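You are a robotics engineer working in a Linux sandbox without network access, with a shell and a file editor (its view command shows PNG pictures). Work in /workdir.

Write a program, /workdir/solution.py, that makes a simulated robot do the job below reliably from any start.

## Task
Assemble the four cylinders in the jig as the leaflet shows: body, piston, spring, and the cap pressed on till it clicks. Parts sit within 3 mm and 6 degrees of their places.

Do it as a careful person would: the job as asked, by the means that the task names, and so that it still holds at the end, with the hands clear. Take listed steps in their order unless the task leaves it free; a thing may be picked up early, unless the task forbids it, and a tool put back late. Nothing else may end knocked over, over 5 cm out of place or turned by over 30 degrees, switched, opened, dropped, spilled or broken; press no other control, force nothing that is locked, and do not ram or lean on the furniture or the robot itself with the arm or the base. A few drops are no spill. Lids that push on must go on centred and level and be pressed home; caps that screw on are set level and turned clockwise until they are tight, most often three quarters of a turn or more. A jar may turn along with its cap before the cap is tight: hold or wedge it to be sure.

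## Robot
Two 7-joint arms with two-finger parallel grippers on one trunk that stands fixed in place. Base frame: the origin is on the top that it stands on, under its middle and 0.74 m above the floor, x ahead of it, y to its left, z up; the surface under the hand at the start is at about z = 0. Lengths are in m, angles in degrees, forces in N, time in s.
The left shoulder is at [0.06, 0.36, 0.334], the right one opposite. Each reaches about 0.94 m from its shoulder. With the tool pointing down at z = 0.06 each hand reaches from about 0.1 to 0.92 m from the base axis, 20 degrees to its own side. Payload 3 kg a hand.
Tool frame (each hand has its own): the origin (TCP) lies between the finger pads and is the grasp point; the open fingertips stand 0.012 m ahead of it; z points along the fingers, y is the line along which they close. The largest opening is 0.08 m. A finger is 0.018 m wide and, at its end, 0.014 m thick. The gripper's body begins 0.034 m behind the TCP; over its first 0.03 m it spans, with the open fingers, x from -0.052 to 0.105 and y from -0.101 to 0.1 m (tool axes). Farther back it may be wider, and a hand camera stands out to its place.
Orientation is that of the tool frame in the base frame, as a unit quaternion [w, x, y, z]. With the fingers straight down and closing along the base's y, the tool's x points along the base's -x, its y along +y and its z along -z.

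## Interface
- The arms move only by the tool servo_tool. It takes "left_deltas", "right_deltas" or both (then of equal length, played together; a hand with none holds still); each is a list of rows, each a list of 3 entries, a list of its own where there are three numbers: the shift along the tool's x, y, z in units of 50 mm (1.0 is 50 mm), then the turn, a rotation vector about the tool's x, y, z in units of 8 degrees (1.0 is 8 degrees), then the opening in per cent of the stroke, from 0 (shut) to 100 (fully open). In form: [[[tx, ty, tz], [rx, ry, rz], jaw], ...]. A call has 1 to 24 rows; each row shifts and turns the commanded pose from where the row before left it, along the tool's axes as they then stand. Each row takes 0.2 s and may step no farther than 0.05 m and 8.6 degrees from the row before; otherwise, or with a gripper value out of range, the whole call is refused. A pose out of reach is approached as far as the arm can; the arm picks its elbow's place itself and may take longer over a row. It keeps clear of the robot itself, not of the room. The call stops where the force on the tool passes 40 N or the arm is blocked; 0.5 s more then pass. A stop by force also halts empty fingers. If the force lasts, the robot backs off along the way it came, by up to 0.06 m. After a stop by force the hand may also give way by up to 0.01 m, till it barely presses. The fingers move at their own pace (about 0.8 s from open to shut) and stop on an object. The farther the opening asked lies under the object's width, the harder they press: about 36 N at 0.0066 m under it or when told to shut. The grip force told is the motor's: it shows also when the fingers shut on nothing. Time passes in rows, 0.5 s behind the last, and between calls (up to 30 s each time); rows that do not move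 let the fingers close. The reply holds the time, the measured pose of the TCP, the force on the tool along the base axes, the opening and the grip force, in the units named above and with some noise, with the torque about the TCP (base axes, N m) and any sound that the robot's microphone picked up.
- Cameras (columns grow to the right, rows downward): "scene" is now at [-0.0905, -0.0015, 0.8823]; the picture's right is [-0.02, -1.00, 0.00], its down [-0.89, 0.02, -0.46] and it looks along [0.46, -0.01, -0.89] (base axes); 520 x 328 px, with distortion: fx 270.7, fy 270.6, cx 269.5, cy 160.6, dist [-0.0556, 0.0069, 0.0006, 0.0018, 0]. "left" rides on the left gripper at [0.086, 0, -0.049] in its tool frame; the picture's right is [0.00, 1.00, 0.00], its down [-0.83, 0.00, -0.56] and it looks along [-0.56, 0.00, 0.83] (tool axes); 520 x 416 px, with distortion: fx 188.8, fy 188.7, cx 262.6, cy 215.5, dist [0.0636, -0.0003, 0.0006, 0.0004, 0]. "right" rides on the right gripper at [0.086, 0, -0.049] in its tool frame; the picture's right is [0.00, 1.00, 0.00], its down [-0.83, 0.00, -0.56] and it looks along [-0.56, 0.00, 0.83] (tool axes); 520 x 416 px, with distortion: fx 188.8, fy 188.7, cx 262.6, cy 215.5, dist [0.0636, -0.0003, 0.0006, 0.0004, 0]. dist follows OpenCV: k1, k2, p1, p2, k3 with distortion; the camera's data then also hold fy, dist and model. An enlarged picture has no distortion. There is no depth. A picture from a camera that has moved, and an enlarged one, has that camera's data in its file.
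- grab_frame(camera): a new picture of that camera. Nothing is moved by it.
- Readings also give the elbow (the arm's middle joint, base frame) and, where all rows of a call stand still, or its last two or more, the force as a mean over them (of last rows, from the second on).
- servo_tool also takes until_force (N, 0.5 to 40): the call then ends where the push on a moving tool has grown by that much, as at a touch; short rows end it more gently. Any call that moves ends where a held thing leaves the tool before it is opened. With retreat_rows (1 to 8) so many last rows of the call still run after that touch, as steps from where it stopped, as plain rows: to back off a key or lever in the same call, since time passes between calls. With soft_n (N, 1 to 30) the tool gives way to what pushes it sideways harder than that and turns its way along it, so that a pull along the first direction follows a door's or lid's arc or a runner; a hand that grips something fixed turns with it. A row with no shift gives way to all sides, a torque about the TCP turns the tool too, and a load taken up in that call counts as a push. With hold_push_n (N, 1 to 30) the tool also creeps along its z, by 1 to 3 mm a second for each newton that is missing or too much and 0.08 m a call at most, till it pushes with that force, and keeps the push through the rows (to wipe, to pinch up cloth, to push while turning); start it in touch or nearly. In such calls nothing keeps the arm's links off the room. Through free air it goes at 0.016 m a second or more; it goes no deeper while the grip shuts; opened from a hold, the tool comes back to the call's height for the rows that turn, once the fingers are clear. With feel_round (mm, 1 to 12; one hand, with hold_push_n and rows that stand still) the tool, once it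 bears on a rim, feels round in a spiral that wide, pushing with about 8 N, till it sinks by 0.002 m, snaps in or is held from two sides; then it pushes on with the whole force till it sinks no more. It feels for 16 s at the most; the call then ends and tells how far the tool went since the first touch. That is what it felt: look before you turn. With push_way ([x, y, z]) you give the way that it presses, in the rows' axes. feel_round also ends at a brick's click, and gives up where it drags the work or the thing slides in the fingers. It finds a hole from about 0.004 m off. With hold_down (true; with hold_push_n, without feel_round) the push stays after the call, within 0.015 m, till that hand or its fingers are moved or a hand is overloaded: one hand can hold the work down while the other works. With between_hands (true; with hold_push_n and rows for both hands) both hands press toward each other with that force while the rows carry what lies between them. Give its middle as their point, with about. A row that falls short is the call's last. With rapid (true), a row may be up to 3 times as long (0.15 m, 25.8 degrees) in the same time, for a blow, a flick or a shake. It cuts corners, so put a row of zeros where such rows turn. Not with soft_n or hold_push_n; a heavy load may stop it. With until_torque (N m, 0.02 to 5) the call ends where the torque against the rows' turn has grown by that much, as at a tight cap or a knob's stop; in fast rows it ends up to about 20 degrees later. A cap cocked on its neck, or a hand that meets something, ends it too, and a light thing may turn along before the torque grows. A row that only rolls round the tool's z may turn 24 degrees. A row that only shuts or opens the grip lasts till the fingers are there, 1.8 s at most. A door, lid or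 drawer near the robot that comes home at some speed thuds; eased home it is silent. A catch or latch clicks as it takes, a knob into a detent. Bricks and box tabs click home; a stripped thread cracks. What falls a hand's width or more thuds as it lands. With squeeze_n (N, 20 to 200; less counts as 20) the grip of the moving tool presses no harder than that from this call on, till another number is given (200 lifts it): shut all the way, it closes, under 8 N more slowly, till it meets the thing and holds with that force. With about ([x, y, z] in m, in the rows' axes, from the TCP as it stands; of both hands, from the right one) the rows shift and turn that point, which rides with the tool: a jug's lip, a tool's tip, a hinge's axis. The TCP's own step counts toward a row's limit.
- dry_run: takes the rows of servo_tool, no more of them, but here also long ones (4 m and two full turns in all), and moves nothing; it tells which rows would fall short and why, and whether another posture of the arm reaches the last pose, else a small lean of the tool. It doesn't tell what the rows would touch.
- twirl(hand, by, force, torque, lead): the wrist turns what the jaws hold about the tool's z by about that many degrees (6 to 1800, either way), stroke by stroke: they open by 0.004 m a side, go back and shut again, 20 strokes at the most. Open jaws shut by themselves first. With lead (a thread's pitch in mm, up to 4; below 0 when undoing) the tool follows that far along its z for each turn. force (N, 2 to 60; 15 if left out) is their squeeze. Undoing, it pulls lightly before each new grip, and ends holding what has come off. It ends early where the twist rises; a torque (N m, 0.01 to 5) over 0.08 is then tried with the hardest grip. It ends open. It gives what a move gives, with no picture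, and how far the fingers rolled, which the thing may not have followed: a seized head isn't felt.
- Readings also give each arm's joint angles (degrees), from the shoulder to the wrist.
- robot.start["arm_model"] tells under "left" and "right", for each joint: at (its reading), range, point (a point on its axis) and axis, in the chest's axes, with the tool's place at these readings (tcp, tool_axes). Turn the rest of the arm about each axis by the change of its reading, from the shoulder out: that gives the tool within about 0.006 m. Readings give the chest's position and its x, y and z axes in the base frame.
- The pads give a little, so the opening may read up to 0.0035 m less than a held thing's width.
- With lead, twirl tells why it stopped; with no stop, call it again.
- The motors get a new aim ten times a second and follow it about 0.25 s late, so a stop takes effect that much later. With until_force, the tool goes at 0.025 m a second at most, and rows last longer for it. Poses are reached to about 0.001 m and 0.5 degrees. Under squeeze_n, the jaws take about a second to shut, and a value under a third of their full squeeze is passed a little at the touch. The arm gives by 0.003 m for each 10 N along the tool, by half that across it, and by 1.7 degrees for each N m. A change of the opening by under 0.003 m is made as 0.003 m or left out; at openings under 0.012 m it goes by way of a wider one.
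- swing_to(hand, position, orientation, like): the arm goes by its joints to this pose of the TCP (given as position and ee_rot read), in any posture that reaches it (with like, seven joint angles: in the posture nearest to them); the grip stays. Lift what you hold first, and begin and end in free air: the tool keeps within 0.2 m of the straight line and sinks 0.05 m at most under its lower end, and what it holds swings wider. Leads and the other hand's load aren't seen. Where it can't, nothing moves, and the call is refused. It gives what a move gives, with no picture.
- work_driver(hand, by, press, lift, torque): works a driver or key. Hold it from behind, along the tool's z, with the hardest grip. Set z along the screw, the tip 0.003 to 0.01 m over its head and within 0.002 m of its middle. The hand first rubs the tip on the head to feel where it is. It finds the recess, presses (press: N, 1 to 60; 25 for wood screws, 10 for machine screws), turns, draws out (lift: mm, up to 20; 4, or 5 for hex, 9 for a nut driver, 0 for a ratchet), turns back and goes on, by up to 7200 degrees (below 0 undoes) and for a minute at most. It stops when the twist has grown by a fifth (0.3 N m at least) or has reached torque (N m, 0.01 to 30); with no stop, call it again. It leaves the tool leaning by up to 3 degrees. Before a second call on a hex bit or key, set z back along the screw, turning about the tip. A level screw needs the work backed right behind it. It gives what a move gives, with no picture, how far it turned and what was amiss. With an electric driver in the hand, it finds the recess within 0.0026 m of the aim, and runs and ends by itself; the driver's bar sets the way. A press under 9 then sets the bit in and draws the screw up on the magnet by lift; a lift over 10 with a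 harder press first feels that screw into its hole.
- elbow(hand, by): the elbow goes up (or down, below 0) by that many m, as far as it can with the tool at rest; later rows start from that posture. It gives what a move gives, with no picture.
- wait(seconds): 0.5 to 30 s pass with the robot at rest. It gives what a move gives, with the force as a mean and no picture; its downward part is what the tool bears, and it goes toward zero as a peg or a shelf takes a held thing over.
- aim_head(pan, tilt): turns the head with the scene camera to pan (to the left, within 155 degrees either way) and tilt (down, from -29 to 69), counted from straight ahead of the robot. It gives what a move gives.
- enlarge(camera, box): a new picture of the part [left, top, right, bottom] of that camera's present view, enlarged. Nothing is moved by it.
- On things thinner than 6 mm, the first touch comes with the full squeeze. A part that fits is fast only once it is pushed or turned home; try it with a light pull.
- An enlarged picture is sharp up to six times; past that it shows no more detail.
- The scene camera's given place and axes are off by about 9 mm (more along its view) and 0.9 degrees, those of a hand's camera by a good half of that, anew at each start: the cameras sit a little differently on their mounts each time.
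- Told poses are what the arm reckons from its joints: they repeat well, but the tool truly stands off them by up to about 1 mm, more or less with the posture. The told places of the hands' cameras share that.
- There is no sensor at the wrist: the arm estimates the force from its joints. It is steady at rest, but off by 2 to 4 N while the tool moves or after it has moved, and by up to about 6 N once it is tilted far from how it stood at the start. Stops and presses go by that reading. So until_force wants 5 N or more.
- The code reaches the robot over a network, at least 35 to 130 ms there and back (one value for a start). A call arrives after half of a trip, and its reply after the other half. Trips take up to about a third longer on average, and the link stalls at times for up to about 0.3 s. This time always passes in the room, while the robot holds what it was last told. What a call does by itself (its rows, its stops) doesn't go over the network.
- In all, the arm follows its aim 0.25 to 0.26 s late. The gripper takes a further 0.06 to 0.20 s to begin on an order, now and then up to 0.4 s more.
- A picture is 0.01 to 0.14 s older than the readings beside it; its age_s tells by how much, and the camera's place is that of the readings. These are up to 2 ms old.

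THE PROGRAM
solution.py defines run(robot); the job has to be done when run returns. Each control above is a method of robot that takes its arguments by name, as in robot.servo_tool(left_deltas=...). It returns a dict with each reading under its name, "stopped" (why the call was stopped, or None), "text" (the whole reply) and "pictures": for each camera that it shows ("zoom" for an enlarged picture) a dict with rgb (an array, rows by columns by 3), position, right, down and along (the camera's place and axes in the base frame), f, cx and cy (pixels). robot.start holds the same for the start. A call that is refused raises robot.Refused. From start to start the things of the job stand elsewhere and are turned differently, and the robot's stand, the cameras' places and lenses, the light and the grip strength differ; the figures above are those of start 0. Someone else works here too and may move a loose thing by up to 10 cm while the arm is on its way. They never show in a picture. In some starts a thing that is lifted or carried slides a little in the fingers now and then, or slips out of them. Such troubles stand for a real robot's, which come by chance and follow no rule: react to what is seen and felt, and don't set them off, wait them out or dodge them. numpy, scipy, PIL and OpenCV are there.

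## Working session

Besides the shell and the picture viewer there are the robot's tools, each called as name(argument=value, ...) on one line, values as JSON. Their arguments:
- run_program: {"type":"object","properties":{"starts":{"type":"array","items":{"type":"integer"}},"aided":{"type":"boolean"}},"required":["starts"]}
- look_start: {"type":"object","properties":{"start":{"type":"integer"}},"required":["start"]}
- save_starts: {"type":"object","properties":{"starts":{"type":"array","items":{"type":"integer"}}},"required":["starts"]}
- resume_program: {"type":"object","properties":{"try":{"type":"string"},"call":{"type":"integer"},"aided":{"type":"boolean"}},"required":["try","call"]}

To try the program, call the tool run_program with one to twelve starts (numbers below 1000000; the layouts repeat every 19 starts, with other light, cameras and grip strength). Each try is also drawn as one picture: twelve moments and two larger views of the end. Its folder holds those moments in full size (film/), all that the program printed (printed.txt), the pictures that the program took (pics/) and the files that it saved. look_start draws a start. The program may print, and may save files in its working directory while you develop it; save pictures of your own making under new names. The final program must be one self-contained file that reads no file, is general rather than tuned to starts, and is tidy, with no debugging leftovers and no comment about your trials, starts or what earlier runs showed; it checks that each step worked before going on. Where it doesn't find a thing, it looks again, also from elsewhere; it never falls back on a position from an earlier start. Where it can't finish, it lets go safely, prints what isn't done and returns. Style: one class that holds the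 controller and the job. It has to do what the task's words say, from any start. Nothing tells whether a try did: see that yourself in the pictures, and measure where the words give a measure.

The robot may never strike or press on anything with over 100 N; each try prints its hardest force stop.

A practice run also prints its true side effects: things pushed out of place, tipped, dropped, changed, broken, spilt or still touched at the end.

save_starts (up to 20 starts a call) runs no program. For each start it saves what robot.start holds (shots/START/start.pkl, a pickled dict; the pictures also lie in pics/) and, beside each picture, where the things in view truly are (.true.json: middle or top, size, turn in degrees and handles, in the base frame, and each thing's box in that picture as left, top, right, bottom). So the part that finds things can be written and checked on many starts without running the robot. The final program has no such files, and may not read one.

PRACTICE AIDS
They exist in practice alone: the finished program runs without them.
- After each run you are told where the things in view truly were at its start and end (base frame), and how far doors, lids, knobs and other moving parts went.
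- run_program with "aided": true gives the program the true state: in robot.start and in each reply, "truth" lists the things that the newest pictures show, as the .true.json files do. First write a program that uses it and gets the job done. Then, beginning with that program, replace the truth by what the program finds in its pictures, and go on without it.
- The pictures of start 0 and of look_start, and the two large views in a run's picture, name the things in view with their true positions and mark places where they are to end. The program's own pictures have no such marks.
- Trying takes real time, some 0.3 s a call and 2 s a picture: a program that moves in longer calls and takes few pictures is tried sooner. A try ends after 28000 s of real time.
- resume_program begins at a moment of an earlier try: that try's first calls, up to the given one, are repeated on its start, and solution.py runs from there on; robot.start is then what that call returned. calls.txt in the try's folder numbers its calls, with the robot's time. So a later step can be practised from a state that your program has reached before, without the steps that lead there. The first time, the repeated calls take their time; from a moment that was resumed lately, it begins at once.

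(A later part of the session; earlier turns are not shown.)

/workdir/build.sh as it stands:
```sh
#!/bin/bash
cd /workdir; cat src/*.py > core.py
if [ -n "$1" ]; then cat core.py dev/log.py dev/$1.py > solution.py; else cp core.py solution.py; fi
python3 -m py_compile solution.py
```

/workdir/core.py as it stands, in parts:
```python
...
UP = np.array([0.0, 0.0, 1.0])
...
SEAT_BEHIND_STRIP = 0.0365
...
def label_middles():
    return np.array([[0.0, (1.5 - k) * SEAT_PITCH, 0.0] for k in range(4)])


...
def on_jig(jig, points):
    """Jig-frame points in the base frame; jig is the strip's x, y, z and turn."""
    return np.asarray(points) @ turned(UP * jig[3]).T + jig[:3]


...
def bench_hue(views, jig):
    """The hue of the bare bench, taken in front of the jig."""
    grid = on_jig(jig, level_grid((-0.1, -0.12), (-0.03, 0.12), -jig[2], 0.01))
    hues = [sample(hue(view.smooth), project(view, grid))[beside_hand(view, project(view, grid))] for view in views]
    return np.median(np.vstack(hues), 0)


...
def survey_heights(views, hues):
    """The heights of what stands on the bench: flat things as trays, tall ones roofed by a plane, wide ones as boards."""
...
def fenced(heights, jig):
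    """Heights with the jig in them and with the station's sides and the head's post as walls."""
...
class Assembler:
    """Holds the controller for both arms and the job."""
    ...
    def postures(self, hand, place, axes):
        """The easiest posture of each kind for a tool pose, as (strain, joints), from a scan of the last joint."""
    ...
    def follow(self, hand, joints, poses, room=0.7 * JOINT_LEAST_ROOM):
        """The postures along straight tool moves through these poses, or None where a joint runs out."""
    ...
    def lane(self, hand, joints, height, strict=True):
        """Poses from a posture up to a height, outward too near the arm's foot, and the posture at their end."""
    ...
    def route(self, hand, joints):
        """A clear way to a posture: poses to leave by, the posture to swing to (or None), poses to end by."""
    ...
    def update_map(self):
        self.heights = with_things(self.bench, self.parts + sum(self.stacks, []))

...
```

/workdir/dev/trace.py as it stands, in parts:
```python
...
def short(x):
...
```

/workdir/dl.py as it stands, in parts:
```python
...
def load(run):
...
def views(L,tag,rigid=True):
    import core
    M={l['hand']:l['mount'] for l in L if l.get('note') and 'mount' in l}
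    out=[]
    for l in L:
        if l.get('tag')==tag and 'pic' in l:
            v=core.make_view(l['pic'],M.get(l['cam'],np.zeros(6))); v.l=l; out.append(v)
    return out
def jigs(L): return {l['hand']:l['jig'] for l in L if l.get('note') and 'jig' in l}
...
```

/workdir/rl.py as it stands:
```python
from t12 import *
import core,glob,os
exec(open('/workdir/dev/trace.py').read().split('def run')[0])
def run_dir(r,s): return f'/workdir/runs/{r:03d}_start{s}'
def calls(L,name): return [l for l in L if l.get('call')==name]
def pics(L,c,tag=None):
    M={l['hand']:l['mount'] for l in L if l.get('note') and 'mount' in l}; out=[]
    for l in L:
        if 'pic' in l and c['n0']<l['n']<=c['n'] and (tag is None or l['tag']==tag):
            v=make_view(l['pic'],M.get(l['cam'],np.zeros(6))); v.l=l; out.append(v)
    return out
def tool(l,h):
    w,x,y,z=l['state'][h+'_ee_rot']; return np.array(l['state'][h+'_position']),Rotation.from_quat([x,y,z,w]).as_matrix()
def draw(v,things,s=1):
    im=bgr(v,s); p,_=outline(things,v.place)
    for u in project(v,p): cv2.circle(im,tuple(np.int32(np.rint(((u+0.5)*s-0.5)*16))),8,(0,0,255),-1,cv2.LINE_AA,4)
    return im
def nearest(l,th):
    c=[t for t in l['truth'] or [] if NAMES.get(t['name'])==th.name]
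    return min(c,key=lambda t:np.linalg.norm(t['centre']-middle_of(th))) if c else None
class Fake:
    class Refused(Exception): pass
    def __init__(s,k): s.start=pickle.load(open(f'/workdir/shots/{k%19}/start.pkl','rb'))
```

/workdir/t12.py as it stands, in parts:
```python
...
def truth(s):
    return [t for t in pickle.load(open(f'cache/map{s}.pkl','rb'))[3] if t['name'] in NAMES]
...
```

View /workdir/start0/pics/000_scene.png

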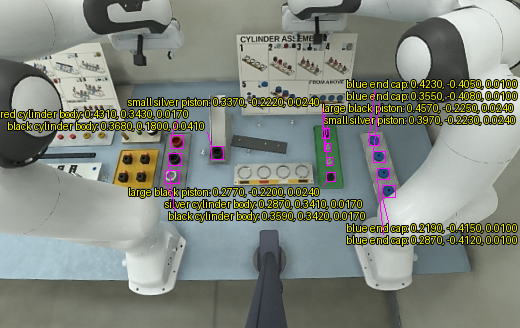

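```bash
cd /workdir && ./build.sh trace && grep -n "^ *\(19[5-9]\|20[0-2]\)" runs/016_start0/calls.txt | cut -c1-250; cat > t28.py <<'E'
from rl import *
from core import *
L=load(run_dir(16,0))
a=Assembler(Fake(0))
a.bench=[l for l in L if 'bench' in l][0]['bench'].astype(np.float32); a.parts=[l for l in L if 'bench' in l][0]['parts']
a.update_map()
last=[l for l in L if 'pic' in l][-1]
print(last['n'],last['state'])
E
python3 t28.py; tail -5 runs/016_start0/calls.txt | cut -c1-400; cut -c1-250 runs/016_start3/trace.txt | grep -n "False" | head -20
```

```text
195:195 246.0 s enlarge
196:196 247.6 s servo_tool
197:197 249.8 s swing_to
198:198 251.2 s servo_tool
199:199 252.7 s servo_tool
200:200 256.3 s servo_tool
201:201 258.1 s servo_tool
202:202 260.9 s servo_tool
195 {'stopped': None, 'time': 246.0, 'left_position': [0.4846, 0.3602, 0.5583], 'left_ee_rot': [-0.003, 0.0, 1.0, -0.001], 'left_ft_force': [-0.9, 0.2, 1.3], 'left_moment': [0.01, -0.17, -0.04], 'left_opening': 0.08, 'left_grip_force': 0.1, 'left_joint angles': [4.2, -21.7, -3.2, 107.9, -1.1, 94.1, 1.1], 'left_elbow': [0.0199, 0.368, 0.6578], 'right_position': [0.3673, -0.2743, 0.1055], 'right_ee_rot': [-0.166, 0.492, 0.849, 0.097], 'right_ft_force': [-1.3, -0.4, 1.2], 'right_moment': [-0.12, 0.04, -0.1], 'right_opening': 0.0214, 'right_grip_force': 0.0, 'right_joint angles': [27.2, -4.1, -17.1, 163.5, 37.2, 33.8, 36.8], 'right_elbow': [0.1208, -0.3558, 0.6551], "right joints allow a turn about the tool's z of": [80.0, -310.0], 'chest position': [0.0001, 0.0001, 0.3337], 'chest axes': [[1.0, -0.0001, 0.0], [0.0001, 1.0, 0.0], [0.0, 0.0, 1.0]], 'head pan, tilt': [-1.2, 62.6]}
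198 251.2 s servo_tool
199 252.7 s servo_tool
200 256.3 s servo_tool
201 258.1 s servo_tool
202 260.9 s servo_tool
75:      #237-237 t=353 cpu0.0 travel[left, [200.4, -241.3, 80.8], R(yaw -105 tilt -10), q[76, 31, 1, 118, 11, 22, -38]] -> False
76:    #237-237 t=353 cpu0.0 come_over[left, [200.4, -241.3, 60.8], R(yaw -105 tilt -10), q[75, 37, 2, 116, 11, 19, -39]] -> False
82:      #241-241 t=357 cpu0.0 travel[left, [200.6, -240.7, 80.8], R(yaw -105 tilt -10), q[76, 31, 1, 118, 11, 22, -38]] -> False
83:    #241-241 t=357 cpu0.1 come_over[left, [200.6, -240.7, 60.8], R(yaw -105 tilt -10), q[75, 36, 2, 116, 11, 19, -39]] -> False
89:      #245-245 t=360 cpu0.0 travel[left, [200.3, -241.3, 80.8], R(yaw -105 tilt -10), q[76, 31, 1, 118, 11, 22, -38]] -> False
90:    #245-245 t=360 cpu0.0 come_over[left, [200.3, -241.3, 60.8], R(yaw -105 tilt -10), q[75, 37, 2, 116, 11, 19, -39]] -> False
96:      #249-249 t=364 cpu0.0 travel[left, [200.3, -241.3, 80.8], R(yaw -105 tilt -10), q[76, 31, 1, 118, 11, 22, -38]] -> False
97:    #249-249 t=364 cpu0.1 come_over[left, [200.3, -241.3, 60.8], R(yaw -105 tilt -10), q[75, 37, 2, 116, 11, 19, -39]] -> False
103:      #253-253 t=367 cpu0.0 travel[left, [200.8, -241.3, 80.8], R(yaw -105 tilt -10), q[76, 31, 1, 118, 11, 22, -38]] -> False
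104:    #253-253 t=367 cpu0.1 come_over[left, [200.8, -241.3, 60.8], R(yaw -105 tilt -10), q[75, 37, 2, 116, 11, 19, -39]] -> False
110:      #257-257 t=371 cpu0.0 travel[left, [200.6, -241.3, 80.8], R(yaw -105 tilt -10), q[76, 31, 1, 118, 11, 22, -38]] -> False
111:    #257-257 t=371 cpu0.1 come_over[left, [200.6, -241.3, 60.8], R(yaw -105 tilt -10), q[75, 37, 2, 116, 11, 19, -39]] -> False
117:      #261-261 t=374 cpu0.0 travel[left, [200.8, -241.4, 80.8], R(yaw -120 tilt -10), q[75, 32, 1, 117, 15, 25, -57]] -> False
118:    #261-261 t=374 cpu0.0 come_over[left, [200.8, -241.4, 60.8], R(yaw -120 tilt -10), q[75, 37, 2, 115, 16, 22, -58]] -> False
124:      #265-265 t=378 cpu0.0 travel[left, [200.8, -241.8, 80.8], R(yaw -120 tilt -10), q[76, 32, 1, 117, 15, 25, -57]] -> False
125:    #265-265 t=378 cpu0.0 come_over[left, [200.8, -241.8, 60.8], R(yaw -120 tilt -10), q[75, 37, 2, 115, 16, 22, -58]] -> False
131:      #269-269 t=382 cpu0.0 travel[left, [200.9, -241.6, 80.8], R(yaw -120 tilt -10), q[75, 32, 1, 117, 15, 25, -57]] -> False
132:    #269-269 t=382 cpu0.0 come_over[left, [200.9, -241.6, 60.8], R(yaw -120 tilt -10), q[75, 37, 2, 115, 16, 22, -58]] -> False
138:      #273-273 t=385 cpu0.0 travel[left, [200.3, -241.3, 80.8], R(yaw -105 tilt -10), q[76, 31, 1, 118, 11, 22, -38]] -> False
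139:    #273-273 t=385 cpu0.1 come_over[left, [200.3, -241.3, 60.8], R(yaw -105 tilt -10), q[75, 37, 2, 116, 11, 19, -39]] -> False
```

```bash
cd /workdir && cat > t28.py <<'E'
from rl import *
from core import *
L=load(run_dir(16,3))
a=Assembler(Fake(3))
a.bench=[l for l in L if 'bench' in l][0]['bench'].astype(np.float32); a.parts=[]
a.update_map()
last=[l for l in L if 'pic' in l and l['n']<=237][-1]
print(last['n'],{k:v for k,v in last['state'].items() if 'left' in k})
a.state=last['state']
c=[c for c in calls(L,'travel') if c['n']==237][0]
hand,place,axes,joints=c['args']
now=a.joints(hand)
for height in (0.11,0.15,0.22,0.3,0.36):
    o=a.lane(hand,now,height); o2=a.lane(hand,now,height,False); b=a.lane(hand,joints,height)
    print(height, o and short(o[1]), o2 and short(o2[1]), b and short(b[1]))
print(np.degrees(a.arm['left'].range))
E
python3 t28.py; cut -c1-250 runs/016_start3/trace.txt | sed -n 66,78p
```

```text
237 {'left_position': [0.2728, -0.27, 0.1222], 'left_ee_rot': [-0.07, 0.172, 0.982, 0.012], 'left_ft_force': [-0.5, -1.1, 0.3], 'left_moment': [0.22, -0.16, -0.11], 'left_opening': 0.0218, 'left_grip_force': 0.2, 'left_joint angles': [51.7, 39.6, 21.5, 95.1, -9.2, 53.1, 55.1], 'left_elbow': [0.1981, 0.137, 0.5281], "left joints allow a turn about the tool's z of": [290.0, -80.0]}
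0.11 q[52, 40, 22, 95, -9, 53, 55] q[52, 40, 22, 95, -9, 53, 55] q[76, 28, 1, 119, 10, 25, -38]
0.15 q[51, 37, 22, 95, -8, 56, 55] q[51, 37, 22, 95, -8, 56, 55] q[76, 23, 0, 119, 10, 30, -37]
0.22 q[50, 32, 24, 93, -6, 63, 54] q[50, 32, 24, 93, -6, 63, 54] q[77, 16, -1, 118, 8, 38, -35]
0.3 q[50, 27, 25, 87, -5, 73, 54] q[50, 27, 25, 87, -5, 73, 54] q[77, 9, -1, 114, 7, 48, -33]
0.36 q[50, 26, 25, 81, -4, 81, 54] q[50, 26, 25, 81, -4, 81, 54] q[77, 6, -1, 109, 6, 56, -32]
[[-164.  164.]
 [ -99.   99.]
 [-164.  164.]
 [   6.  174.]
 [-164.  164.]
 [ -33.  179.]
 [-209.  119.]]
    #223-225 t=334 cpu0.1 measure[left, [<black body [297.7, 82.9, 14.0] ax[0.0, 0.0, 1.0]>], 0.0050, -75.0004, q[48, 10, 1, 161, -1, 9, -25]] -> [<black body [298.0, 82.0, 14.0] ax[0.0, 0.0, 1.0]>] | off truth [-0.0, -1.0, -0.5] tilt 0
    #226-227 t=336 cpu0.1 check_grip[left, <silver piston [0.5, 0.1, 37.2] ax[0.0, -0.0, -1.0]>] -> <silver piston [-0.2, 0.1, 37.2] ax[0.02, -0.0, -1.0]> | off truth [0.8, -0.3, 0.0] tilt 0
  #230 servo_tool t=343.8 left p=[0.298, 0.0818, 0.0539] F=[-0.5, -0.7, 1.3] op=0.007/28.0 q=[ 23.  12.  21. 159. -26.  12.  -7.] stop=stopped in row 23 (left hand): the force on the tool changed by as much as was asked; the commanded pose now lies o
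    #228-230 t=344 cpu0.0 lower -> 0.0017 F=[-0.5, -0.7, 1.3]
  #223-233 t=347 cpu0.3 insert[left, <silver piston [0.5, 0.1, 37.2] ax[0.0, -0.0, -1.0]>, 0] -> True
#212-233 t=347 cpu0.9 add_part[0] -> None
    #233-233 t=347 cpu0.2 plan -> [left, [198.7, -243.0, 43.1], R(yaw -120 tilt -10), q[75, 37, 2, 115, 16, 21, -58]]
    #235-237 t=353 cpu0.2 measure[left, [<black piston [198.7, -243.0, 3.7] ax[0.0, 0.0, 1.0]>], 0.0120, -120.0000, q[75, 37, 2, 115, 16, 21, -58]] -> [<black piston [199.6, -244.3, 3.7] ax[0.0, 0.0, 1.0]>] | off truth [-0.4, -0.3, -0.8] tilt 0
    #237-237 t=353 cpu0.1 plan -> [left, [199.6, -244.3, 43.1], R(yaw -105 tilt -10), q[75, 37, 2, 116, 11, 19, -39]]
      #237-237 t=353 cpu0.0 travel[left, [200.4, -241.3, 80.8], R(yaw -105 tilt -10), q[76, 31, 1, 118, 11, 22, -38]] -> False
    #237-237 t=353 cpu0.0 come_over[left, [200.4, -241.3, 60.8], R(yaw -105 tilt -10), q[75, 37, 2, 116, 11, 19, -39]] -> False
  #233-237 t=353 cpu0.6 pick[<black piston [198.7, -243.0, 3.7] ax[0.0, 0.0, 1.0]>] -> None
#233-237 t=353 cpu0.6 add_part[1] -> None
```

```bash
cd /workdir && cat > t29.py <<'E'
from rl import *
from core import *
L=load(run_dir(16,0))
a=Assembler(Fake(0))
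a.bench=[l for l in L if 'bench' in l][0]['bench'].astype(np.float32); a.parts=[]
a.update_map()
last=[l for l in L if 'pic' in l][-1]
a.state=dict(last['state'])
c=[c for c in calls(L,'plan') if c['n']==195][0]
hand,place,axes,joints=c['out']
print(short(c['out']))
for z in (0,0.02,0.04,0.07,0.11):
  print(z,short(a.follow(hand,joints,[(place+UP*z,axes)],0)[-1]), [ (round(s,2),short(q)) for s,q in a.postures(hand,place+UP*z,axes)])
now=a.follow(hand,joints,[(place+UP*0.039,axes)])[-1]
a.state['right_joint angles']=np.degrees(now)
c=[c for c in calls(L,'travel') if c['n']==202][0]
hand,place,axes,joints=c['args']
for height in (0.11,0.15,0.22,0.3,0.36):
    o=a.lane(hand,now,height); o2=a.lane(hand,now,height,False); b=a.lane(hand,joints,height)
    print(height, o and short(o[1]), o2 and short(o2[1]), b and short(b[1]))
print(short(a.route(hand,joints)))
E
python3 t29.py; grep -n "" runs/016_start0/printed.txt | cut -c1-200 | tail -20
```

```text
[right, [336.7, -221.1, 42.4], R(yaw -60 tilt 0), q[56, 11, -16, 166, 47, 4, 52]]
0 q[56, 11, -16, 166, 47, 4, 52] [(0.28, 'q[56, 11, -16, 166, 47, 4, 52]'), (0.98, 'q[9, 25, 25, 141, 147, -19, -56]'), (0.98, 'q[45, 25, -26, 142, -146, -19, -132]')]
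0.02 q[69, 5, -35, 170, 27, 7, 68] [(1.44, 'q[51, 22, -32, 142, -147, -22, -130]'), (1.45, 'q[3, 22, 31, 142, 148, -22, -58]'), (1.67, 'q[87, 8, -49, 168, 42, 9, 57]')]
0.04 q[79, -3, -57, 171, -15, 11, 97] [(2.32, 'q[58, 20, -39, 142, -149, -25, -128]'), (2.33, 'q[-5, 20, 40, 142, 148, -25, -58]'), (3.36, 'q[129, 26, -84, 166, 68, 28, 40]')]
0.07 q[73, -16, -57, 170, -37, 22, 111] [(2.92, 'q[-14, -14, 50, 171, 31, 21, 66]'), (3.53, 'q[-40, -41, 85, 166, 70, 44, 40]')]
0.11 q[66, -27, -49, 170, -38, 35, 112] [(2.45, 'q[-10, -26, 47, 170, 36, 34, 63]'), (3.07, 'q[-37, -63, 80, 166, 73, 67, 39]')]
0.11 q[72, -12, -54, 169, -29, 20, 106] q[70, -14, -53, 171, -32, 20, 108] q[63, 26, -1, 114, 1, 48, 1]
0.15 q[65, -24, -48, 169, -34, 32, 110] q[63, -26, -47, 170, -35, 33, 111] q[63, 23, -1, 114, 1, 51, 1]
0.22 q[69, -28, -45, 158, -28, 46, 107] q[61, -41, -40, 167, -33, 51, 111] q[63, 17, -2, 112, 1, 59, 1]
0.3 q[72, -28, -44, 144, -22, 59, 104] q[61, -50, -33, 161, -27, 67, 110] q[63, 12, -2, 106, 1, 70, 1]
0.36 q[72, -31, -40, 138, -21, 68, 104] q[63, -53, -29, 153, -24, 77, 109] q[63, 10, -2, 101, 0, 78, 1]
[[[[336.7, -221.1, 126.4], R(yaw -60 tilt 0)], [[346.1, -216.4, 150.0], R(yaw -60 tilt 0)]], q[63, 23, -1, 114, 1, 51, 1], [[[337.6, 150.5, 150.0], R(yaw 60 tilt 8)], [[337.6, 150.5, 150.0], R(yaw 60 tilt 8)], [[337.6, 150.5, 126.0], R(yaw 60 tilt 8)]]]
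1:Traceback (most recent call last):
2:  File "solution.py", line 1467, in run
3:    a.assemble()
4:    ~~~~~~~~~~^^
5:  File "solution.py", line 1365, in assemble
6:    self.add_part(seat)
7:    ~~~~~~~~~~~~~^^^^^^
8:  File "solution.py", line 1443, in g
9:    try: out = f(*args, **kw)
10:               ~^^^^^^^^^^^^^
11:  File "solution.py", line 1351, in add_part
12:    self.put_down(hand, held)
13:    ~~~~~~~~~~~~~^^^^^^^^^^^^
14:  File "solution.py", line 1443, in g
15:    try: out = f(*args, **kw)
16:               ~^^^^^^^^^^^^^
17:  File "solution.py", line 1272, in put_down
18:    raise RuntimeError(f"there is no room to set a {held.name} down")
19:RuntimeError: there is no room to set a silver piston down
20:stacks [1, 1, 1, 1] calls 202 pics 78 time 260.9
```

```bash
cd /workdir && cat dev/feel.py | head -60; cat > solution.py <<'E'
def run(robot):
    print({k:v for k,v in robot.start.items() if k.startswith('right')})
E
```

```text
def run(robot):
    R = Logged(robot)
    a = Assembler.__new__(Assembler); a.robot = R; a.state = robot.start; a.jaw = {h: 0.0 for h in HANDS}
    h = min(HANDS, key=lambda h: a.pose(h)[0][2])
    p0, axes = a.pose(h)
    w = a.state[h + '_opening']
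    name, down = ('piston', 0.054) if w < 0.01 else ('cylinder body', 0.0425) if robot.start['time'] < 300 else ('cap', 0.0535)
    print(h, p0, name)
    for off in [(1.5, 0), (0, 1.5), (-2, -1.5), (2.5, -2)]:
        p = np.array([p0[0], p0[1], down - 0.002]) + (off[0] * axes[:, 0] + off[1] * axes[:, 1]) / 1000
        a.glide(h, np.r_[p[:2], p0[2]], axes)
        s = a.lower(h, p, axes, UP * (0.012 if 'body' in name else 0.029))
        print('off', off, 'short', s)
        if s > 0.004:
            t = a.state['time']
            a.state = R.servo_tool(**{h + '_deltas': [[[0, 0, 0], [0, 0, 0], 0]] * 2}, hold_push_n=10, feel_round=4)
            print('   ->', (a.pose(h)[0] - np.r_[p0[:2], down]) * 1e3, a.state['time'] - t)
            r = R.grab_frame(camera=h)
            print([(t['centre'], t['tilt']) for t in R.truth if name in t['name'] and np.linalg.norm(t['centre'][:2] - p0[:2]) < 0.02])
        a.glide(h, np.r_[a.pose(h)[0][:2], p0[2]], axes, step=0.008)
```

resume_program(try="016_start0", call=202)

```text
start 0: the program ran to its end; ended at 261 s after 0 calls; force stops 0; side effects: cy piston3 is still touched; picture: runs/019_start0/film.png
truly, at the start (base frame, m): black cylinder body middle [0.368, 0.18, 0.041], turned -90.0 degrees; small silver piston middle [0.397, -0.223, 0.024], turned -91.0 degrees; return spring middle [0.39, 0.07, 0.007], turned 67.0 degrees; red cylinder body middle [0.431, 0.343, 0.017], turned -89.0 degrees; large black piston middle [0.277, -0.22, 0.024], turned -91.0 degrees; return spring middle [0.521, -0.101, 0.007], turned -16.0 degrees; silver cylinder body middle [0.287, 0.341, 0.017], turned -89.0 degrees; large black piston middle [0.457, -0.225, 0.024], turned -91.0 degrees; return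 spring middle [0.389, 0.241, 0.007], turned -171.0 degrees; black cylinder body middle [0.359, 0.342, 0.017], turned -89.0 degrees; small silver piston middle [0.337, -0.222, 0.024], turned -91.0 degrees; return spring middle [0.512, 0.03, 0.007], turned 144.0 degrees; blue end cap middle [0.219, -0.415, 0.01], turned -87.0 degrees; blue end cap middle [0.287, -0.412, 0.01], turned -87.0 degrees; blue end cap middle [0.355, -0.408, 0.01], turned -87.0 degrees; blue end cap middle [0.423, -0.405, 0.01], turned -87.0 degrees
truly, at the end (base frame, m): black cylinder body middle [0.298, 0.083, 0.027], turned -90.0 degrees; small silver piston middle [0.397, -0.223, 0.024], turned -91.0 degrees; return spring middle [0.39, 0.07, 0.007], turned 67.0 degrees; red cylinder body middle [0.297, 0.014, 0.027], turned -100.0 degrees; large black piston middle [0.277, -0.22, 0.024], turned -91.0 degrees; return spring middle [0.521, -0.101, 0.007], turned -16.0 degrees; silver cylinder body middle [0.298, -0.053, 0.027], turned -30.0 degrees; large black piston middle [0.457, -0.225, 0.024], turned -91.0 degrees; return spring middle [0.389, 0.241, 0.007], turned -171.0 degrees; black cylinder body middle [0.297, -0.122, 0.027], turned -89.0 degrees; small silver piston middle [0.337, -0.222, 0.062], turned -91.0 degrees; return spring middle [0.512, 0.03, 0.007], turned 144.0 degrees; blue end cap middle [0.219, -0.415, 0.01], turned -87.0 degrees; blue end cap middle [0.287, -0.412, 0.01], turned -87.0 degrees; blue end cap middle [0.355, -0.408, 0.01], turned -87.0 degrees; blue end cap middle [0.423, -0.405, 0.01], turned -87.0 degrees
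{'right_position': [0.3368, -0.2207, 0.0808], 'right_ee_rot': [0.001, 0.498, 0.867, 0.0], 'right_ft_force': [0.1, 0.9, -0.1], 'right_moment': [-0.05, -0.01, 0.04], 'right_opening': 0.007, 'right_grip_force': 28.8, 'right_joint angles': [129.2, 32.8, -82.4, 164.7, 74.2, 33.7, 36.7], 'right_elbow': [0.01, -0.169, 0.5941], "right joints allow a turn about the tool's z of": [80.0, -290.0]}
```

```bash
cd /workdir && ./build.sh trace; cat > t30.py <<'E'
from rl import *
from core import *
for s in (0,2,3,7):
    L=load(run_dir(16,s)); print('start',s)
    for c in calls(L,'insert'):
        lo=[round(l['out']*1e3,1) for l in calls(L,'lower') if c['n0']<=l['n0']<c['n']]
        print('  ',c['n0'],c['args'][0],c['args'][1].name,c['args'][2],c['out'],lo)
E
python3 t30.py
```

```text
start 0
   121 right black body 0 True [np.float64(1.7)]
   141 right red body 1 True [np.float64(1.8)]
   161 right silver body 2 True [np.float64(1.8)]
   179 right black body 3 True [np.float64(5.6), np.float64(1.9)]
   202 right silver piston 0 False []
start 2
   121 right black body 0 False [np.float64(7.9), np.float64(7.4), np.float64(7.1), np.float64(8.7), np.float64(8.3), np.float64(8.0), np.float64(8.6), np.float64(9.5), np.float64(9.9)]
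   172 right black body 0 True [np.float64(5.6), np.float64(6.7), np.float64(5.4), np.float64(3.0)]
   199 right red body 1 False []
   214 right red body 1 False []
   229 right red body 1 False []
   244 right red body 1 False []
   259 right red body 1 False []
   281 right red body 1 False []
   296 right silver body 2 False []
   309 right silver body 2 False []
   322 right silver body 2 False []
   335 right silver body 2 False []
   348 right silver body 2 False []
   361 right silver body 2 False []
   374 right black body 3 False []
   387 right black body 3 False []
   400 right black body 3 False []
   413 right black body 3 False []
   426 right black body 3 False []
   439 right black body 3 False []
   464 right silver piston 0 True [np.float64(16.3), np.float64(17.1), np.float64(-0.2)]
start 3
   121 right black body 0 True [np.float64(1.8)]
   139 right red body 1 True [np.float64(2.0)]
   159 right silver body 2 True [np.float64(1.3)]
   199 right black body 3 True [np.float64(6.1), np.float64(2.0)]
   223 left silver piston 0 True [np.float64(1.7)]
   290 left silver piston 3 True [np.float64(1.3)]
start 7
   119 right black body 0 True [np.float64(5.7), np.float64(1.7)]
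   141 left red body 1 True [np.float64(2.7)]
   185 right silver body 2 True [np.float64(5.9), np.float64(6.7), np.float64(1.8)]
   209 right black body 3 True [np.float64(1.6)]
   227 right silver piston 0 True [np.float64(1.4)]
   245 right black piston 1 True [np.float64(2.3)]
   266 left black piston 2 True [np.float64(2.5)]
   285 left silver piston 3 True [np.float64(2.2)]
   306 left spring 0 True [np.float64(0.0)]
   326 right spring 1 True [np.float64(0.4)]
   347 right spring 2 True [np.float64(-0.0)]
   370 left spring 3 True [np.float64(0.6)]
   389 left cap 0 True [np.float64(2.7)]
   422 left cap 1 True [np.float64(3.0)]
   453 left cap 2 True [np.float64(3.0)]
   483 right cap 3 True [np.float64(3.3)]
```

```bash
cd /workdir && cut -c1-230 runs/016_start2/trace.txt | grep -v "servo_tool\|lower\| plan" | sed -n 1,42p; cat t27.py
```

```text
  #3-16 t=28 cpu0.4 calibrate[left, [ 0.257 -0.205  0.014  0.   ]] -> [namespace(rgb=array([[[ 74.,  , namespace(rgb=array([[[ 91., 1, namespace(rgb=array([[[111., 1, namespace(rgb=array([[[127., 1, namespace(rgb=array([[[110., 1]
  #58-70 t=81 cpu0.4 calibrate[right, [ 0.257 -0.205  0.014  0.   ]] -> [namespace(rgb=array([[[ 51.,  , namespace(rgb=array([[[143., 1, namespace(rgb=array([[[ 50.,  , namespace(rgb=array([[[ 97., 1, namespace(rgb=array([[[109., 
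wanted ['black body', 'red body', 'silver body', 'black body'] missing {}
#0-111 t=112 cpu20.3 survey[] -> None
    #112-116 t=137 cpu0.2 measure[right, [<black body [367.4, -20.0, 26.7] ax[0.0, 0.0, 1.0]>], 0.0120, 60.0000, q[47, 19, 1, 144, -1, 17, -11]] -> [<black body [366.8, -18.4, 26.7] ax[0.0, 0.0, 1.0]>] | off truth [-1.2, 1.6, -1.8
  #111-121 t=146 cpu0.7 pick[<black body [367.4, -20.0, 26.7] ax[0.0, 0.0, 1.0]>] -> [right, <black body [0.4, 0.1, 27.6] ax[0.0, -0.0, -1.0]>]
    #121-123 t=148 cpu0.2 measure[right, [<seat [297.9, -117.8, 14.0] ax[0.0, 0.0, 1.0]>], 0.0050, 59.9995, q[45, 11, 0, 165, -2, 4, -13]] -> [<seat [297.3, -116.0, 14.0] ax[0.0, 0.0, 1.0]>]
    #124-125 t=149 cpu0.1 check_grip[right, <black body [0.4, 0.1, 27.6] ax[0.0, -0.0, -1.0]>] -> <black body [1.6, 0.0, 25.5] ax[-0.04, -0.0, -1.0]> | off truth [-0.1, 0.2, 0.9] tilt 1
  #121-159 t=183 cpu0.4 insert[right, <black body [0.4, 0.1, 27.6] ax[0.0, -0.0, -1.0]>, 0] -> False
  #159-164 t=191 cpu0.2 put_down[right, <black body [0.4, 0.1, 27.6] ax[0.0, -0.0, -1.0]>] -> None
#111-164 t=191 cpu1.3 add_part[0] -> None
    #165-167 t=193 cpu0.1 measure[right, [<black body [260.5, 9.8, 0.0] ax[0.0, 0.0, 1.0]>], 0.0120, 75.0000, q[61, 21, 0, 150, -1, 9, -13]] -> [<black body [259.5, 13.9, 0.0] ax[0.0, 0.0, 1.0]>] | off truth [-1.5, 1.9, -0.5] tilt
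  #164-172 t=203 cpu0.5 pick[<black body [260.5, 9.8, 0.0] ax[0.0, 0.0, 1.0]>] -> [right, <black body [0.4, -0.0, 27.9] ax[0.0, 0.0, -1.0]>]
    #172-174 t=204 cpu0.1 measure[right, [<seat [297.3, -116.0, 14.0] ax[0.0, 0.0, 1.0]>], 0.0050, 45.0001, q[45, 11, 0, 165, 0, 4, 1]] -> [<seat [297.4, -116.2, 14.0] ax[0.0, 0.0, 1.0]>]
    #175-176 t=206 cpu0.1 check_grip[right, <black body [0.4, -0.0, 27.9] ax[0.0, 0.0, -1.0]>] -> <black body [-1.0, -0.0, 27.9] ax[0.05, 0.0, -1.0]> | off truth [0.7, 1.8, 0.2] tilt 0
  #172-191 t=223 cpu0.3 insert[right, <black body [0.4, -0.0, 27.9] ax[0.0, 0.0, -1.0]>, 0] -> True
#164-191 t=223 cpu0.9 add_part[0] -> None
    #192-194 t=228 cpu0.2 measure[right, [<red body [403.6, 116.6, 3.3] ax[0.0, 0.0, 1.0]>], 0.0120, 90.0000, q[54, 36, 0, 117, -1, 27, -35]] -> [<red body [403.0, 118.3, 3.3] ax[0.0, 0.0, 1.0]>] | off truth [-2.0, 1.3, -1.2] tilt
  #191-199 t=239 cpu0.6 pick[<red body [403.6, 116.6, 3.3] ax[0.0, 0.0, 1.0]>] -> [right, <red body [0.7, -0.1, 28.2] ax[-0.0, 0.0, -1.0]>]
    #199-201 t=241 cpu0.1 measure[right, [<seat [297.7, -185.8, 14.0] ax[0.0, 0.0, 1.0]>], 0.0050, 44.9996, q[-24, 15, 42, 165, -70, 10, 42]] -> [<seat [298.1, -184.1, 14.0] ax[0.0, 0.0, 1.0]>]
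    #201-201 t=241 cpu0.1 come_over[right, [298.6, -183.6, 32.2], R(yaw 45 tilt -0), q[-24, 15, 42, 165, -70, 10, 42]] -> False
  #199-201 t=241 cpu0.4 insert[right, <red body [0.7, -0.1, 28.2] ax[-0.0, 0.0, -1.0]>, 1] -> False
  #201-206 t=249 cpu0.2 put_down[right, <red body [0.7, -0.1, 28.2] ax[-0.0, 0.0, -1.0]>] -> None
#191-206 t=249 cpu1.2 add_part[1] -> None
    #207-209 t=252 cpu0.1 measure[right, [<red body [260.3, 9.8, 0.0] ax[0.0, 0.0, 1.0]>], 0.0120, 45.0000, q[62, 21, 0, 150, 1, 9, 16]] -> [<red body [260.2, 10.3, 0.0] ax[0.0, 0.0, 1.0]>] | off truth [-0.8, 1.3, -0.5] tilt 0
  #206-214 t=262 cpu0.5 pick[<red body [260.3, 9.8, 0.0] ax[0.0, 0.0, 1.0]>] -> [right, <red body [0.6, -0.0, 29.0] ax[0.0, 0.0, -1.0]>]
    #214-216 t=264 cpu0.2 measure[right, [<seat [298.1, -184.1, 14.0] ax[0.0, 0.0, 1.0]>], 0.0050, -164.9999, q[-23, 14, 41, 165, -70, 10, -108]] -> [<seat [297.4, -183.8, 14.0] ax[0.0, 0.0, 1.0]>]
    #216-216 t=264 cpu0.0 come_over[right, [296.6, -184.0, 33.0], R(yaw -165 tilt 0), q[-23, 14, 41, 165, -70, 10, -108]] -> False
  #214-216 t=264 cpu0.5 insert[right, <red body [0.6, -0.0, 29.0] ax[0.0, 0.0, -1.0]>, 1] -> False
  #216-221 t=272 cpu0.2 put_down[right, <red body [0.6, -0.0, 29.0] ax[0.0, 0.0, -1.0]>] -> None
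#206-221 t=272 cpu1.2 add_part[1] -> None
    #222-224 t=275 cpu0.1 measure[right, [<red body [259.9, 9.9, 0.0] ax[0.0, 0.0, 1.0]>], 0.0120, 120.0000, q[61, 21, 0, 150, -1, 9, -58]] -> [<red body [259.2, 10.4, 0.0] ax[0.0, 0.0, 1.0]>] | off truth [-1.8, 2.4, -0.5] tilt 0
  #221-229 t=284 cpu0.5 pick[<red body [259.9, 9.9, 0.0] ax[0.0, 0.0, 1.0]>] -> [right, <red body [0.8, -0.0, 28.5] ax[-0.0, 0.0, -1.0]>]
    #229-231 t=288 cpu0.1 measure[right, [<seat [297.4, -183.8, 14.0] ax[0.0, 0.0, 1.0]>], 0.0050, 29.9996, q[-23, 15, 42, 165, -70, 10, 57]] -> [<seat [298.2, -184.2, 14.0] ax[0.0, 0.0, 1.0]>]
    #231-231 t=288 cpu0.1 come_over[right, [298.8, -183.9, 32.5], R(yaw 30 tilt -0), q[-23, 15, 42, 165, -70, 10, 57]] -> False
  #229-231 t=288 cpu0.4 insert[right, <red body [0.8, -0.0, 28.5] ax[-0.0, 0.0, -1.0]>, 1] -> False
  #231-236 t=297 cpu0.2 put_down[right, <red body [0.8, -0.0, 28.5] ax[-0.0, 0.0, -1.0]>] -> None
#221-236 t=297 cpu1.2 add_part[1] -> None
    #237-239 t=299 cpu0.1 measure[right, [<red body [260.6, 8.9, 0.0] ax[0.0, 0.0, 1.0]>], 0.0120, 75.0000, q[61, 21, 0, 150, -1, 9, -13]] -> [<red body [260.1, 9.0, 0.0] ax[0.0, 0.0, 1.0]>] | off truth [-0.9, 2.0, -0.5] tilt 0
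  #236-244 t=309 cpu0.5 pick[<red body [260.6, 8.9, 0.0] ax[0.0, 0.0, 1.0]>] -> [right, <red body [0.0, -0.1, 28.2] ax[0.0, 0.0, -1.0]>]
    #244-246 t=310 cpu0.1 measure[right, [<seat [298.2, -184.2, 14.0] ax[0.0, 0.0, 1.0]>], 0.0050, 135.0004, q[-4, 11, 25, 167, -58, 6, -56]] -> [<seat [296.8, -184.1, 14.0] ax[0.0, 0.0, 1.0]>]
    #246-246 t=310 cpu0.0 come_over[right, [296.7, -184.0, 32.2], R(yaw 135 tilt 0), q[-4, 11, 25, 167, -58, 6, -56]] -> False
from rl import *
for s in (0,2,3,7):
    L=load(run_dir(16,s))
    for l in L:
        if l.get('note') and 'mount' in l: print(s,l['hand'],len([p for p in L if p.get('tag')=='calibrate' and p.get('cam')==l['hand']]),(l['mount'][:3]*1e3).round(1),np.degrees(l['mount'][3:]).round(2),(l['jig']*1e3).round(1))
    E={h:[] for h in HANDS}
    for c in calls(L,'measure'):
        if not c['out']: continue
        v=pics(L,c)[-1]; h=c['args'][0]; th=c['out'][0]; t=nearest(v.l,th)
        if t is None: continue
        p,R=tool(v.l,h); e=(middle_of(th)-t['centre'])[:2]*1e3; y=R[:2,1]; x=np.array([-y[1],y[0]])
        E[h].append((e,np.c_[x,y]))
    for h in HANDS:
        if len(E[h])<3: continue
        A=np.vstack([np.c_[np.eye(2),m] for e,m in E[h]]); b=np.concatenate([e for e,m in E[h]]); x=np.linalg.lstsq(np.vstack([A,0.3*np.eye(4)]),np.r_[b,np.zeros(4)],rcond=None)[0]
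        print('   ',h,len(E[h]),'base',x[:2].round(2),'tool',x[2:].round(2),'res',np.std(b-A@x).round(2))
```

View /workdir/runs/016_start2/film.png

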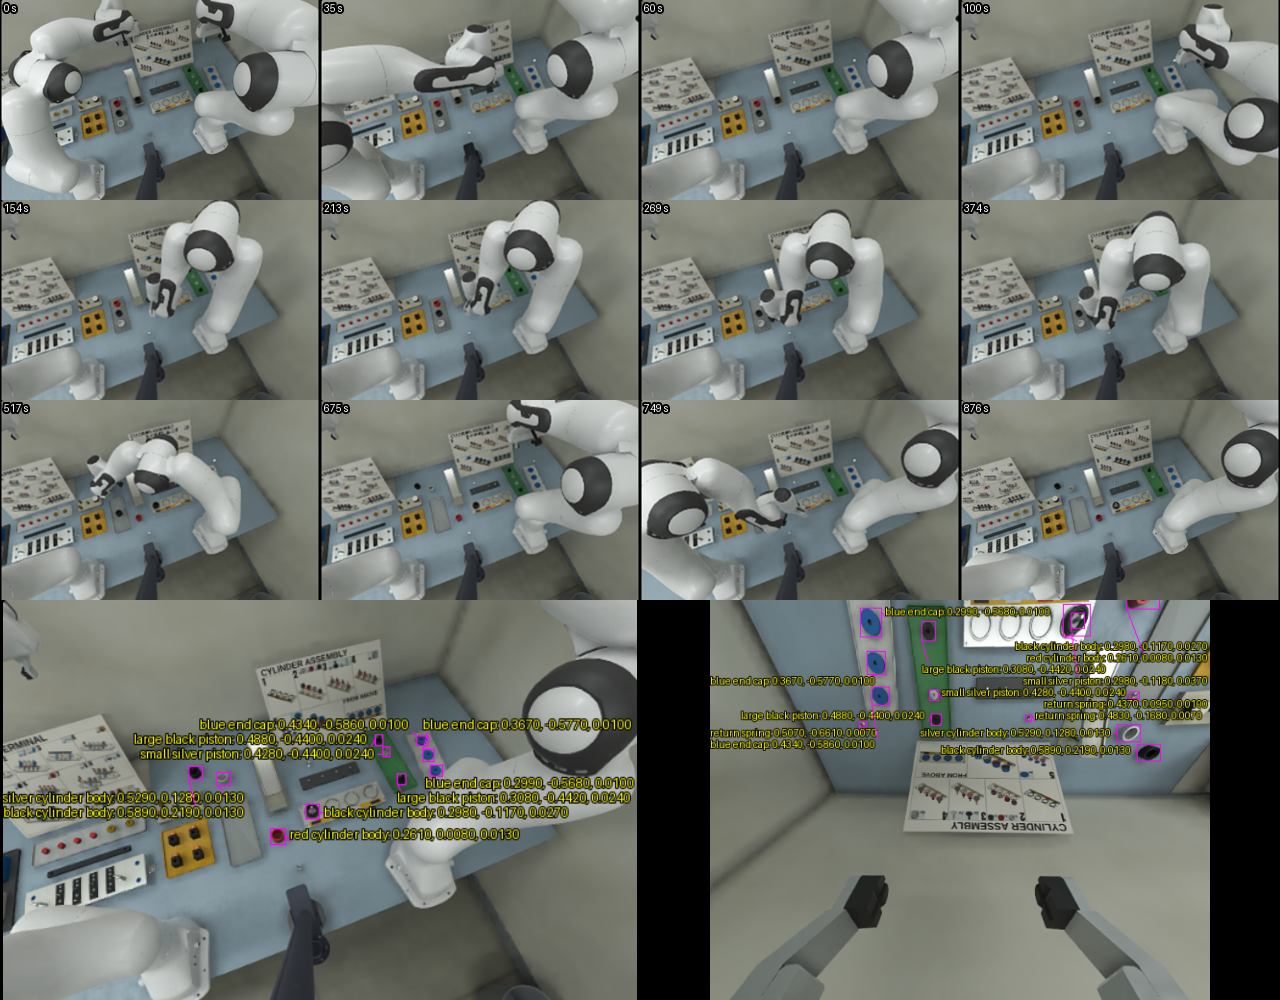

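```bash
cd /workdir && cat t12.py t26.py; ls cache shots | head -50; python3 - <<'E'
from rl import *
for s in range(19):
    d=pickle.load(open(f'cache/s{s}','rb')) if os.path.isfile(f'cache/s{s}') else None
    if s==0: print(type(d), d.keys() if isinstance(d,dict) else None)
    break
E
```

```text
from dl import *
from core import *
import sys,time,pickle
NAMES={'black cylinder body':'black body','red cylinder body':'red body','silver cylinder body':'silver body','small silver piston':'silver piston','large black piston':'black piston','return spring':'spring','blue end cap':'cap'}
def truth(s):
    return [t for t in pickle.load(open(f'cache/map{s}.pkl','rb'))[3] if t['name'] in NAMES]
def aim(v):
    d=v.axes@np.r_[(np.array(v.rgb.shape[1::-1])/2-v.centre)/v.focal,1]; return v.place-d*v.place[2]/d[2]
if __name__=='__main__':
  for s in sys.argv[1:]:
    L=load('cache/s'+s); V=views(L,'tile'); T=truth(s); t0=time.time()
    out={}
    for name,z,tilt in [('black body',.003,0),('black body',.028,0),('red body',.003,0),('silver piston',.003,0),('black piston',.003,0),('cap',.003,0),('spring',.003,0),('spring',.002,90)]:
        pk=[]
        for v in V:
            c=aim(v)+UP*z
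            things=[resting(name,c,tilt,y) for y in (range(0,180,15) if tilt else [0])]
            sh,m=match_map(v,things,0.13,0.001); m=m.max(0)
            for i in np.argwhere((m==ndimage.maximum_filter(m,15))&(m>0.15)): pk.append((m[tuple(i)],c+sh[tuple(i)]))
        pk.sort(key=lambda p:-p[0]); keep=[]
        for p in pk:
            if all(np.linalg.norm(p[1]-q[1])>0.012 for q in keep): keep.append(p)
        o=[]
        for sc,p in keep[:9]:
            t=min(T,key=lambda t:np.linalg.norm(np.array(t['centre'][:2])-p[:2])); d=np.linalg.norm(np.array(t['centre'][:2])-p[:2])
            o.append(f"{sc:.2f}"+(''.join(w[0] for w in NAMES[t['name']].split()).upper()+('L' if t['tilt'] else '') if d<0.008 else '-'))
        print(s,name,z,tilt,len(keep),' '.join(o))
    print(time.time()-t0)
# offline planning check on the cached layouts
from t12 import *
import core
class Fake:
    class Refused(Exception): pass
    def __init__(s,k): s.start=pickle.load(open(f'shots/{k}/start.pkl','rb'))
exec(open('dev/trace.py').read().split('def run')[0])
for s in map(int,sys.argv[1:]):
    L=load(f'cache/s{s}'); J=jigs(L); a=Assembler(Fake(s)); a.jig=J
    V=views(L,'survey'); hues=[bench_hue([w for w in V if w.l['cam']==v.l['cam']],J[v.l['cam']]) for v in V]
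    a.bench=fenced(survey_heights(V,hues),J['left']); a.state=dict(a.state)
    for h in HANDS: a.state[h+'_joint angles']=np.degrees(PARKED)
    T=truth(s); parts=[resting(NAMES[t['name']],np.array(t['centre'][:2]+[t['foot_top_z'][0] if t['tilt']<45 else t['centre'][2]-0.007]),t['tilt']*(t['tilt']>45),t['yaw']+90) for t in T]
    for th in parts:
        if th.name=='spring': th.place+=UP*(a.floor_at(middle_of(th))-lowest(th))
        a.parts=[p for p in parts if p is not th]; a.update_map(); t0=time.time()
        for h in HANDS: a.state[h+'_opening']=th.width+0.013
        c=a.plan(grasps(th),HANDS,th.width+0.013)
        if c is None: print(s,short(th),None); continue
        cr=a.crowding(c[1],c[2],finger_skin(th.width+0.013)); ll=lean_left(as_held(th,c[1],c[2]))
        if cr>0.7 or abs(c[2][2,0])>0.01 or a.strain(c[0],c[3])>1.5: print(s,short(th),short(c),'crowd %.1f strain %.1f lean %.0f'%(cr,a.strain(c[0],c[3]),ll),'%.1fs'%(time.time()-t0))
cache:
cands.pkl
map0.pkl
map1.pkl
map10.pkl
map11.pkl
map12.pkl
map13.pkl
map14.pkl
map15.pkl
map16.pkl
map17.pkl
map18.pkl
map2.pkl
map3.pkl
map4.pkl
map5.pkl
map6.pkl
map7.pkl
map8.pkl
map9.pkl
rings.pkl
s0
s1
s10
s11
s12
s13
s14
s15
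s16
s17
s18
s2
s3
s4
s5
s6
s7
s8
s9
second.pkl
stripes.pkl

shots:
0
1
10
11
12
<class 'NoneType'> None
```

```bash
cd /workdir && cat > t31.py <<'E'
# caches bench, jig and true parts per layout
from rl import *
out={}
for s in range(19):
    L=load(f'cache/s{s}'); J=jigs(L)
    V=views(L,'survey'); hues=[bench_hue([w for w in V if w.l['cam']==v.l['cam']],J[v.l['cam']]) for v in V]
    bench=fenced(survey_heights(V,hues),J['left']); T=truth(s)
    out[s]=(J,bench,T)
    seats=on_jig(J['left'],label_middles()+[SEAT_BEHIND_STRIP,0,0])
    rng=lambda n:(lambda P:f"x{P[:,0].min():.2f}..{P[:,0].max():.2f} y{P[:,1].min():.2f}..{P[:,1].max():.2f}")(np.array([t['centre'] for t in T if n in t['name']]))
    print(s,f"seats x{seats[:,0].mean():.3f} y{seats[3,1]:.2f}..{seats[0,1]:.2f} | body",rng('body'),'| pist',rng('piston'),'| spr',rng('spring'),'| cap',rng('cap'))
pickle.dump(out,open('cache/layouts.pkl','wb'))
E
python3 t31.py
```

```text
0 seats x0.297 y-0.12..0.08 | body x0.29..0.43 y0.18..0.34 | pist x0.28..0.46 y-0.23..-0.22 | spr x0.39..0.52 y-0.10..0.24 | cap x0.22..0.42 y-0.41..-0.41
1 seats x0.298 y-0.02..0.18 | body x0.37..0.53 y0.28..0.42 | pist x0.24..0.42 y-0.16..-0.15 | spr x0.14..0.52 y-0.34..0.03 | cap x0.18..0.39 y-0.28..-0.27
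2 seats x0.297 y-0.32..-0.12 | body x0.26..0.41 y-0.02..0.12 | pist x0.31..0.49 y-0.44..-0.44 | spr x0.14..0.51 y-0.66..0.10 | cap x0.23..0.43 y-0.59..-0.56
3 seats x0.298 y-0.12..0.08 | body x0.26..0.41 y0.18..0.32 | pist x0.20..0.38 y-0.27..-0.24 | spr x0.14..0.49 y-0.10..0.39 | cap x0.27..0.48 y-0.41..-0.40
4 seats x0.297 y-0.07..0.13 | body x0.22..0.37 y0.23..0.38 | pist x0.23..0.41 y-0.20..-0.18 | spr x0.13..0.51 y-0.22..0.14 | cap x0.29..0.49 y-0.36..-0.32
5 seats x0.298 y-0.12..0.08 | body x0.33..0.47 y0.18..0.30 | pist x0.28..0.46 y-0.26..-0.26 | spr x0.17..0.57 y-0.36..-0.01 | cap x0.32..0.52 y-0.39..-0.39
6 seats x0.298 y-0.02..0.18 | body x0.31..0.44 y0.28..0.42 | pist x0.22..0.40 y-0.16..-0.13 | spr x0.31..0.52 y-0.17..0.18 | cap x0.23..0.43 y-0.31..-0.28
7 seats x0.299 y-0.12..0.08 | body x0.31..0.46 y0.18..0.33 | pist x0.21..0.39 y-0.23..-0.21 | spr x0.19..0.54 y-0.43..0.28 | cap x0.29..0.49 y-0.36..-0.36
8 seats x0.298 y-0.07..0.13 | body x0.29..0.43 y0.23..0.38 | pist x0.31..0.49 y-0.21..-0.20 | spr x0.18..0.49 y-0.06..0.27 | cap x0.27..0.47 y-0.37..-0.34
9 seats x0.248 y-0.02..0.18 | body x0.31..0.46 y0.28..0.39 | pist x0.19..0.37 y-0.15..-0.15 | spr x0.13..0.45 y-0.06..0.20 | cap x0.21..0.41 y-0.30..-0.27
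10 seats x0.298 y-0.02..0.18 | body x0.26..0.40 y0.28..0.43 | pist x0.28..0.46 y-0.14..-0.13 | spr x0.21..0.48 y-0.07..0.04 | cap x0.22..0.41 y-0.35..-0.28
11 seats x0.298 y-0.02..0.18 | body x0.36..0.50 y0.28..0.42 | pist x0.21..0.40 y-0.14..-0.14 | spr x0.29..0.46 y-0.13..0.08 | cap x0.20..0.39 y-0.35..-0.28
12 seats x0.298 y-0.22..-0.02 | body x0.25..0.39 y0.08..0.22 | pist x0.28..0.46 y-0.32..-0.30 | spr x0.17..0.49 y-0.18..0.09 | cap x0.22..0.41 y-0.55..-0.48
13 seats x0.298 y-0.02..0.18 | body x0.23..0.38 y0.28..0.44 | pist x0.29..0.47 y-0.14..-0.12 | spr x0.16..0.49 y-0.17..0.25 | cap x0.23..0.43 y-0.28..-0.26
14 seats x0.298 y-0.07..0.13 | body x0.37..0.53 y0.23..0.38 | pist x0.29..0.47 y-0.19..-0.18 | spr x0.21..0.38 y-0.07..0.28 | cap x0.35..0.55 y-0.31..-0.31
15 seats x0.298 y-0.02..0.18 | body x0.26..0.40 y0.28..0.43 | pist x0.27..0.45 y-0.15..-0.15 | spr x0.37..0.46 y-0.18..0.21 | cap x0.25..0.45 y-0.33..-0.27
16 seats x0.298 y-0.07..0.13 | body x0.26..0.40 y0.23..0.37 | pist x0.27..0.45 y-0.17..-0.17 | spr x0.21..0.58 y0.03..0.33 | cap x0.28..0.48 y-0.35..-0.31
17 seats x0.298 y-0.12..0.08 | body x0.25..0.39 y0.18..0.33 | pist x0.26..0.43 y-0.24..-0.20 | spr x0.14..0.48 y0.03..0.20 | cap x0.35..0.55 y-0.40..-0.37
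18 seats x0.298 y-0.12..0.08 | body x0.29..0.43 y0.18..0.29 | pist x0.23..0.41 y-0.24..-0.21 | spr x0.16..0.50 y-0.12..0.26 | cap x0.33..0.54 y-0.39..-0.36
```

```bash
cd /workdir && cat mont.py; cat > t32.py <<'E'
from rl import *
L=load(run_dir(16,7)); ims=[]
def fit(im,w=300,h=240):
    s=min(w/im.shape[1],h/im.shape[0]); im=cv2.resize(im,None,fx=s,fy=s,interpolation=cv2.INTER_AREA); o=np.zeros((h,w,3),np.uint8); o[:im.shape[0],:im.shape[1]]=im; return o
rows=[]
for c in calls(L,'insert'):
    P=pics(L,c); rows.append(np.hstack([fit(bgr(p)) for p in P[:3]]))
cv2.imwrite('v/a.png',np.vstack([np.hstack([rows[i],rows[i+1]]) for i in (0,4,8,10,12)]))
E
python3 t32.py
```

```text
import sys,cv2,numpy as np
def mont(files,out,cols=3,scale=1.0,label=True):
    ims=[cv2.imread(f) if isinstance(f,str) else f for f in files]
    h=max(i.shape[0] for i in ims); w=max(i.shape[1] for i in ims)
    T=[]
    for f,i in zip(files,ims):
        t=np.zeros((h,w,3),np.uint8); t[:i.shape[0],:i.shape[1]]=i
        if scale!=1: t=cv2.resize(t,None,fx=scale,fy=scale,interpolation=cv2.INTER_CUBIC if scale>1 else cv2.INTER_AREA)
        if label and isinstance(f,str): cv2.putText(t,f.split('/')[-1][:-4],(3,12),0,0.4,(0,255,255),1)
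        T.append(t)
    while len(T)%cols: T.append(T[0]*0)
    cv2.imwrite(out,np.vstack([np.hstack(T[j:j+cols]) for j in range(0,len(T),cols)]))
if __name__=='__main__':
    mont(sys.argv[4:],sys.argv[1],int(sys.argv[2]),float(sys.argv[3]))
```

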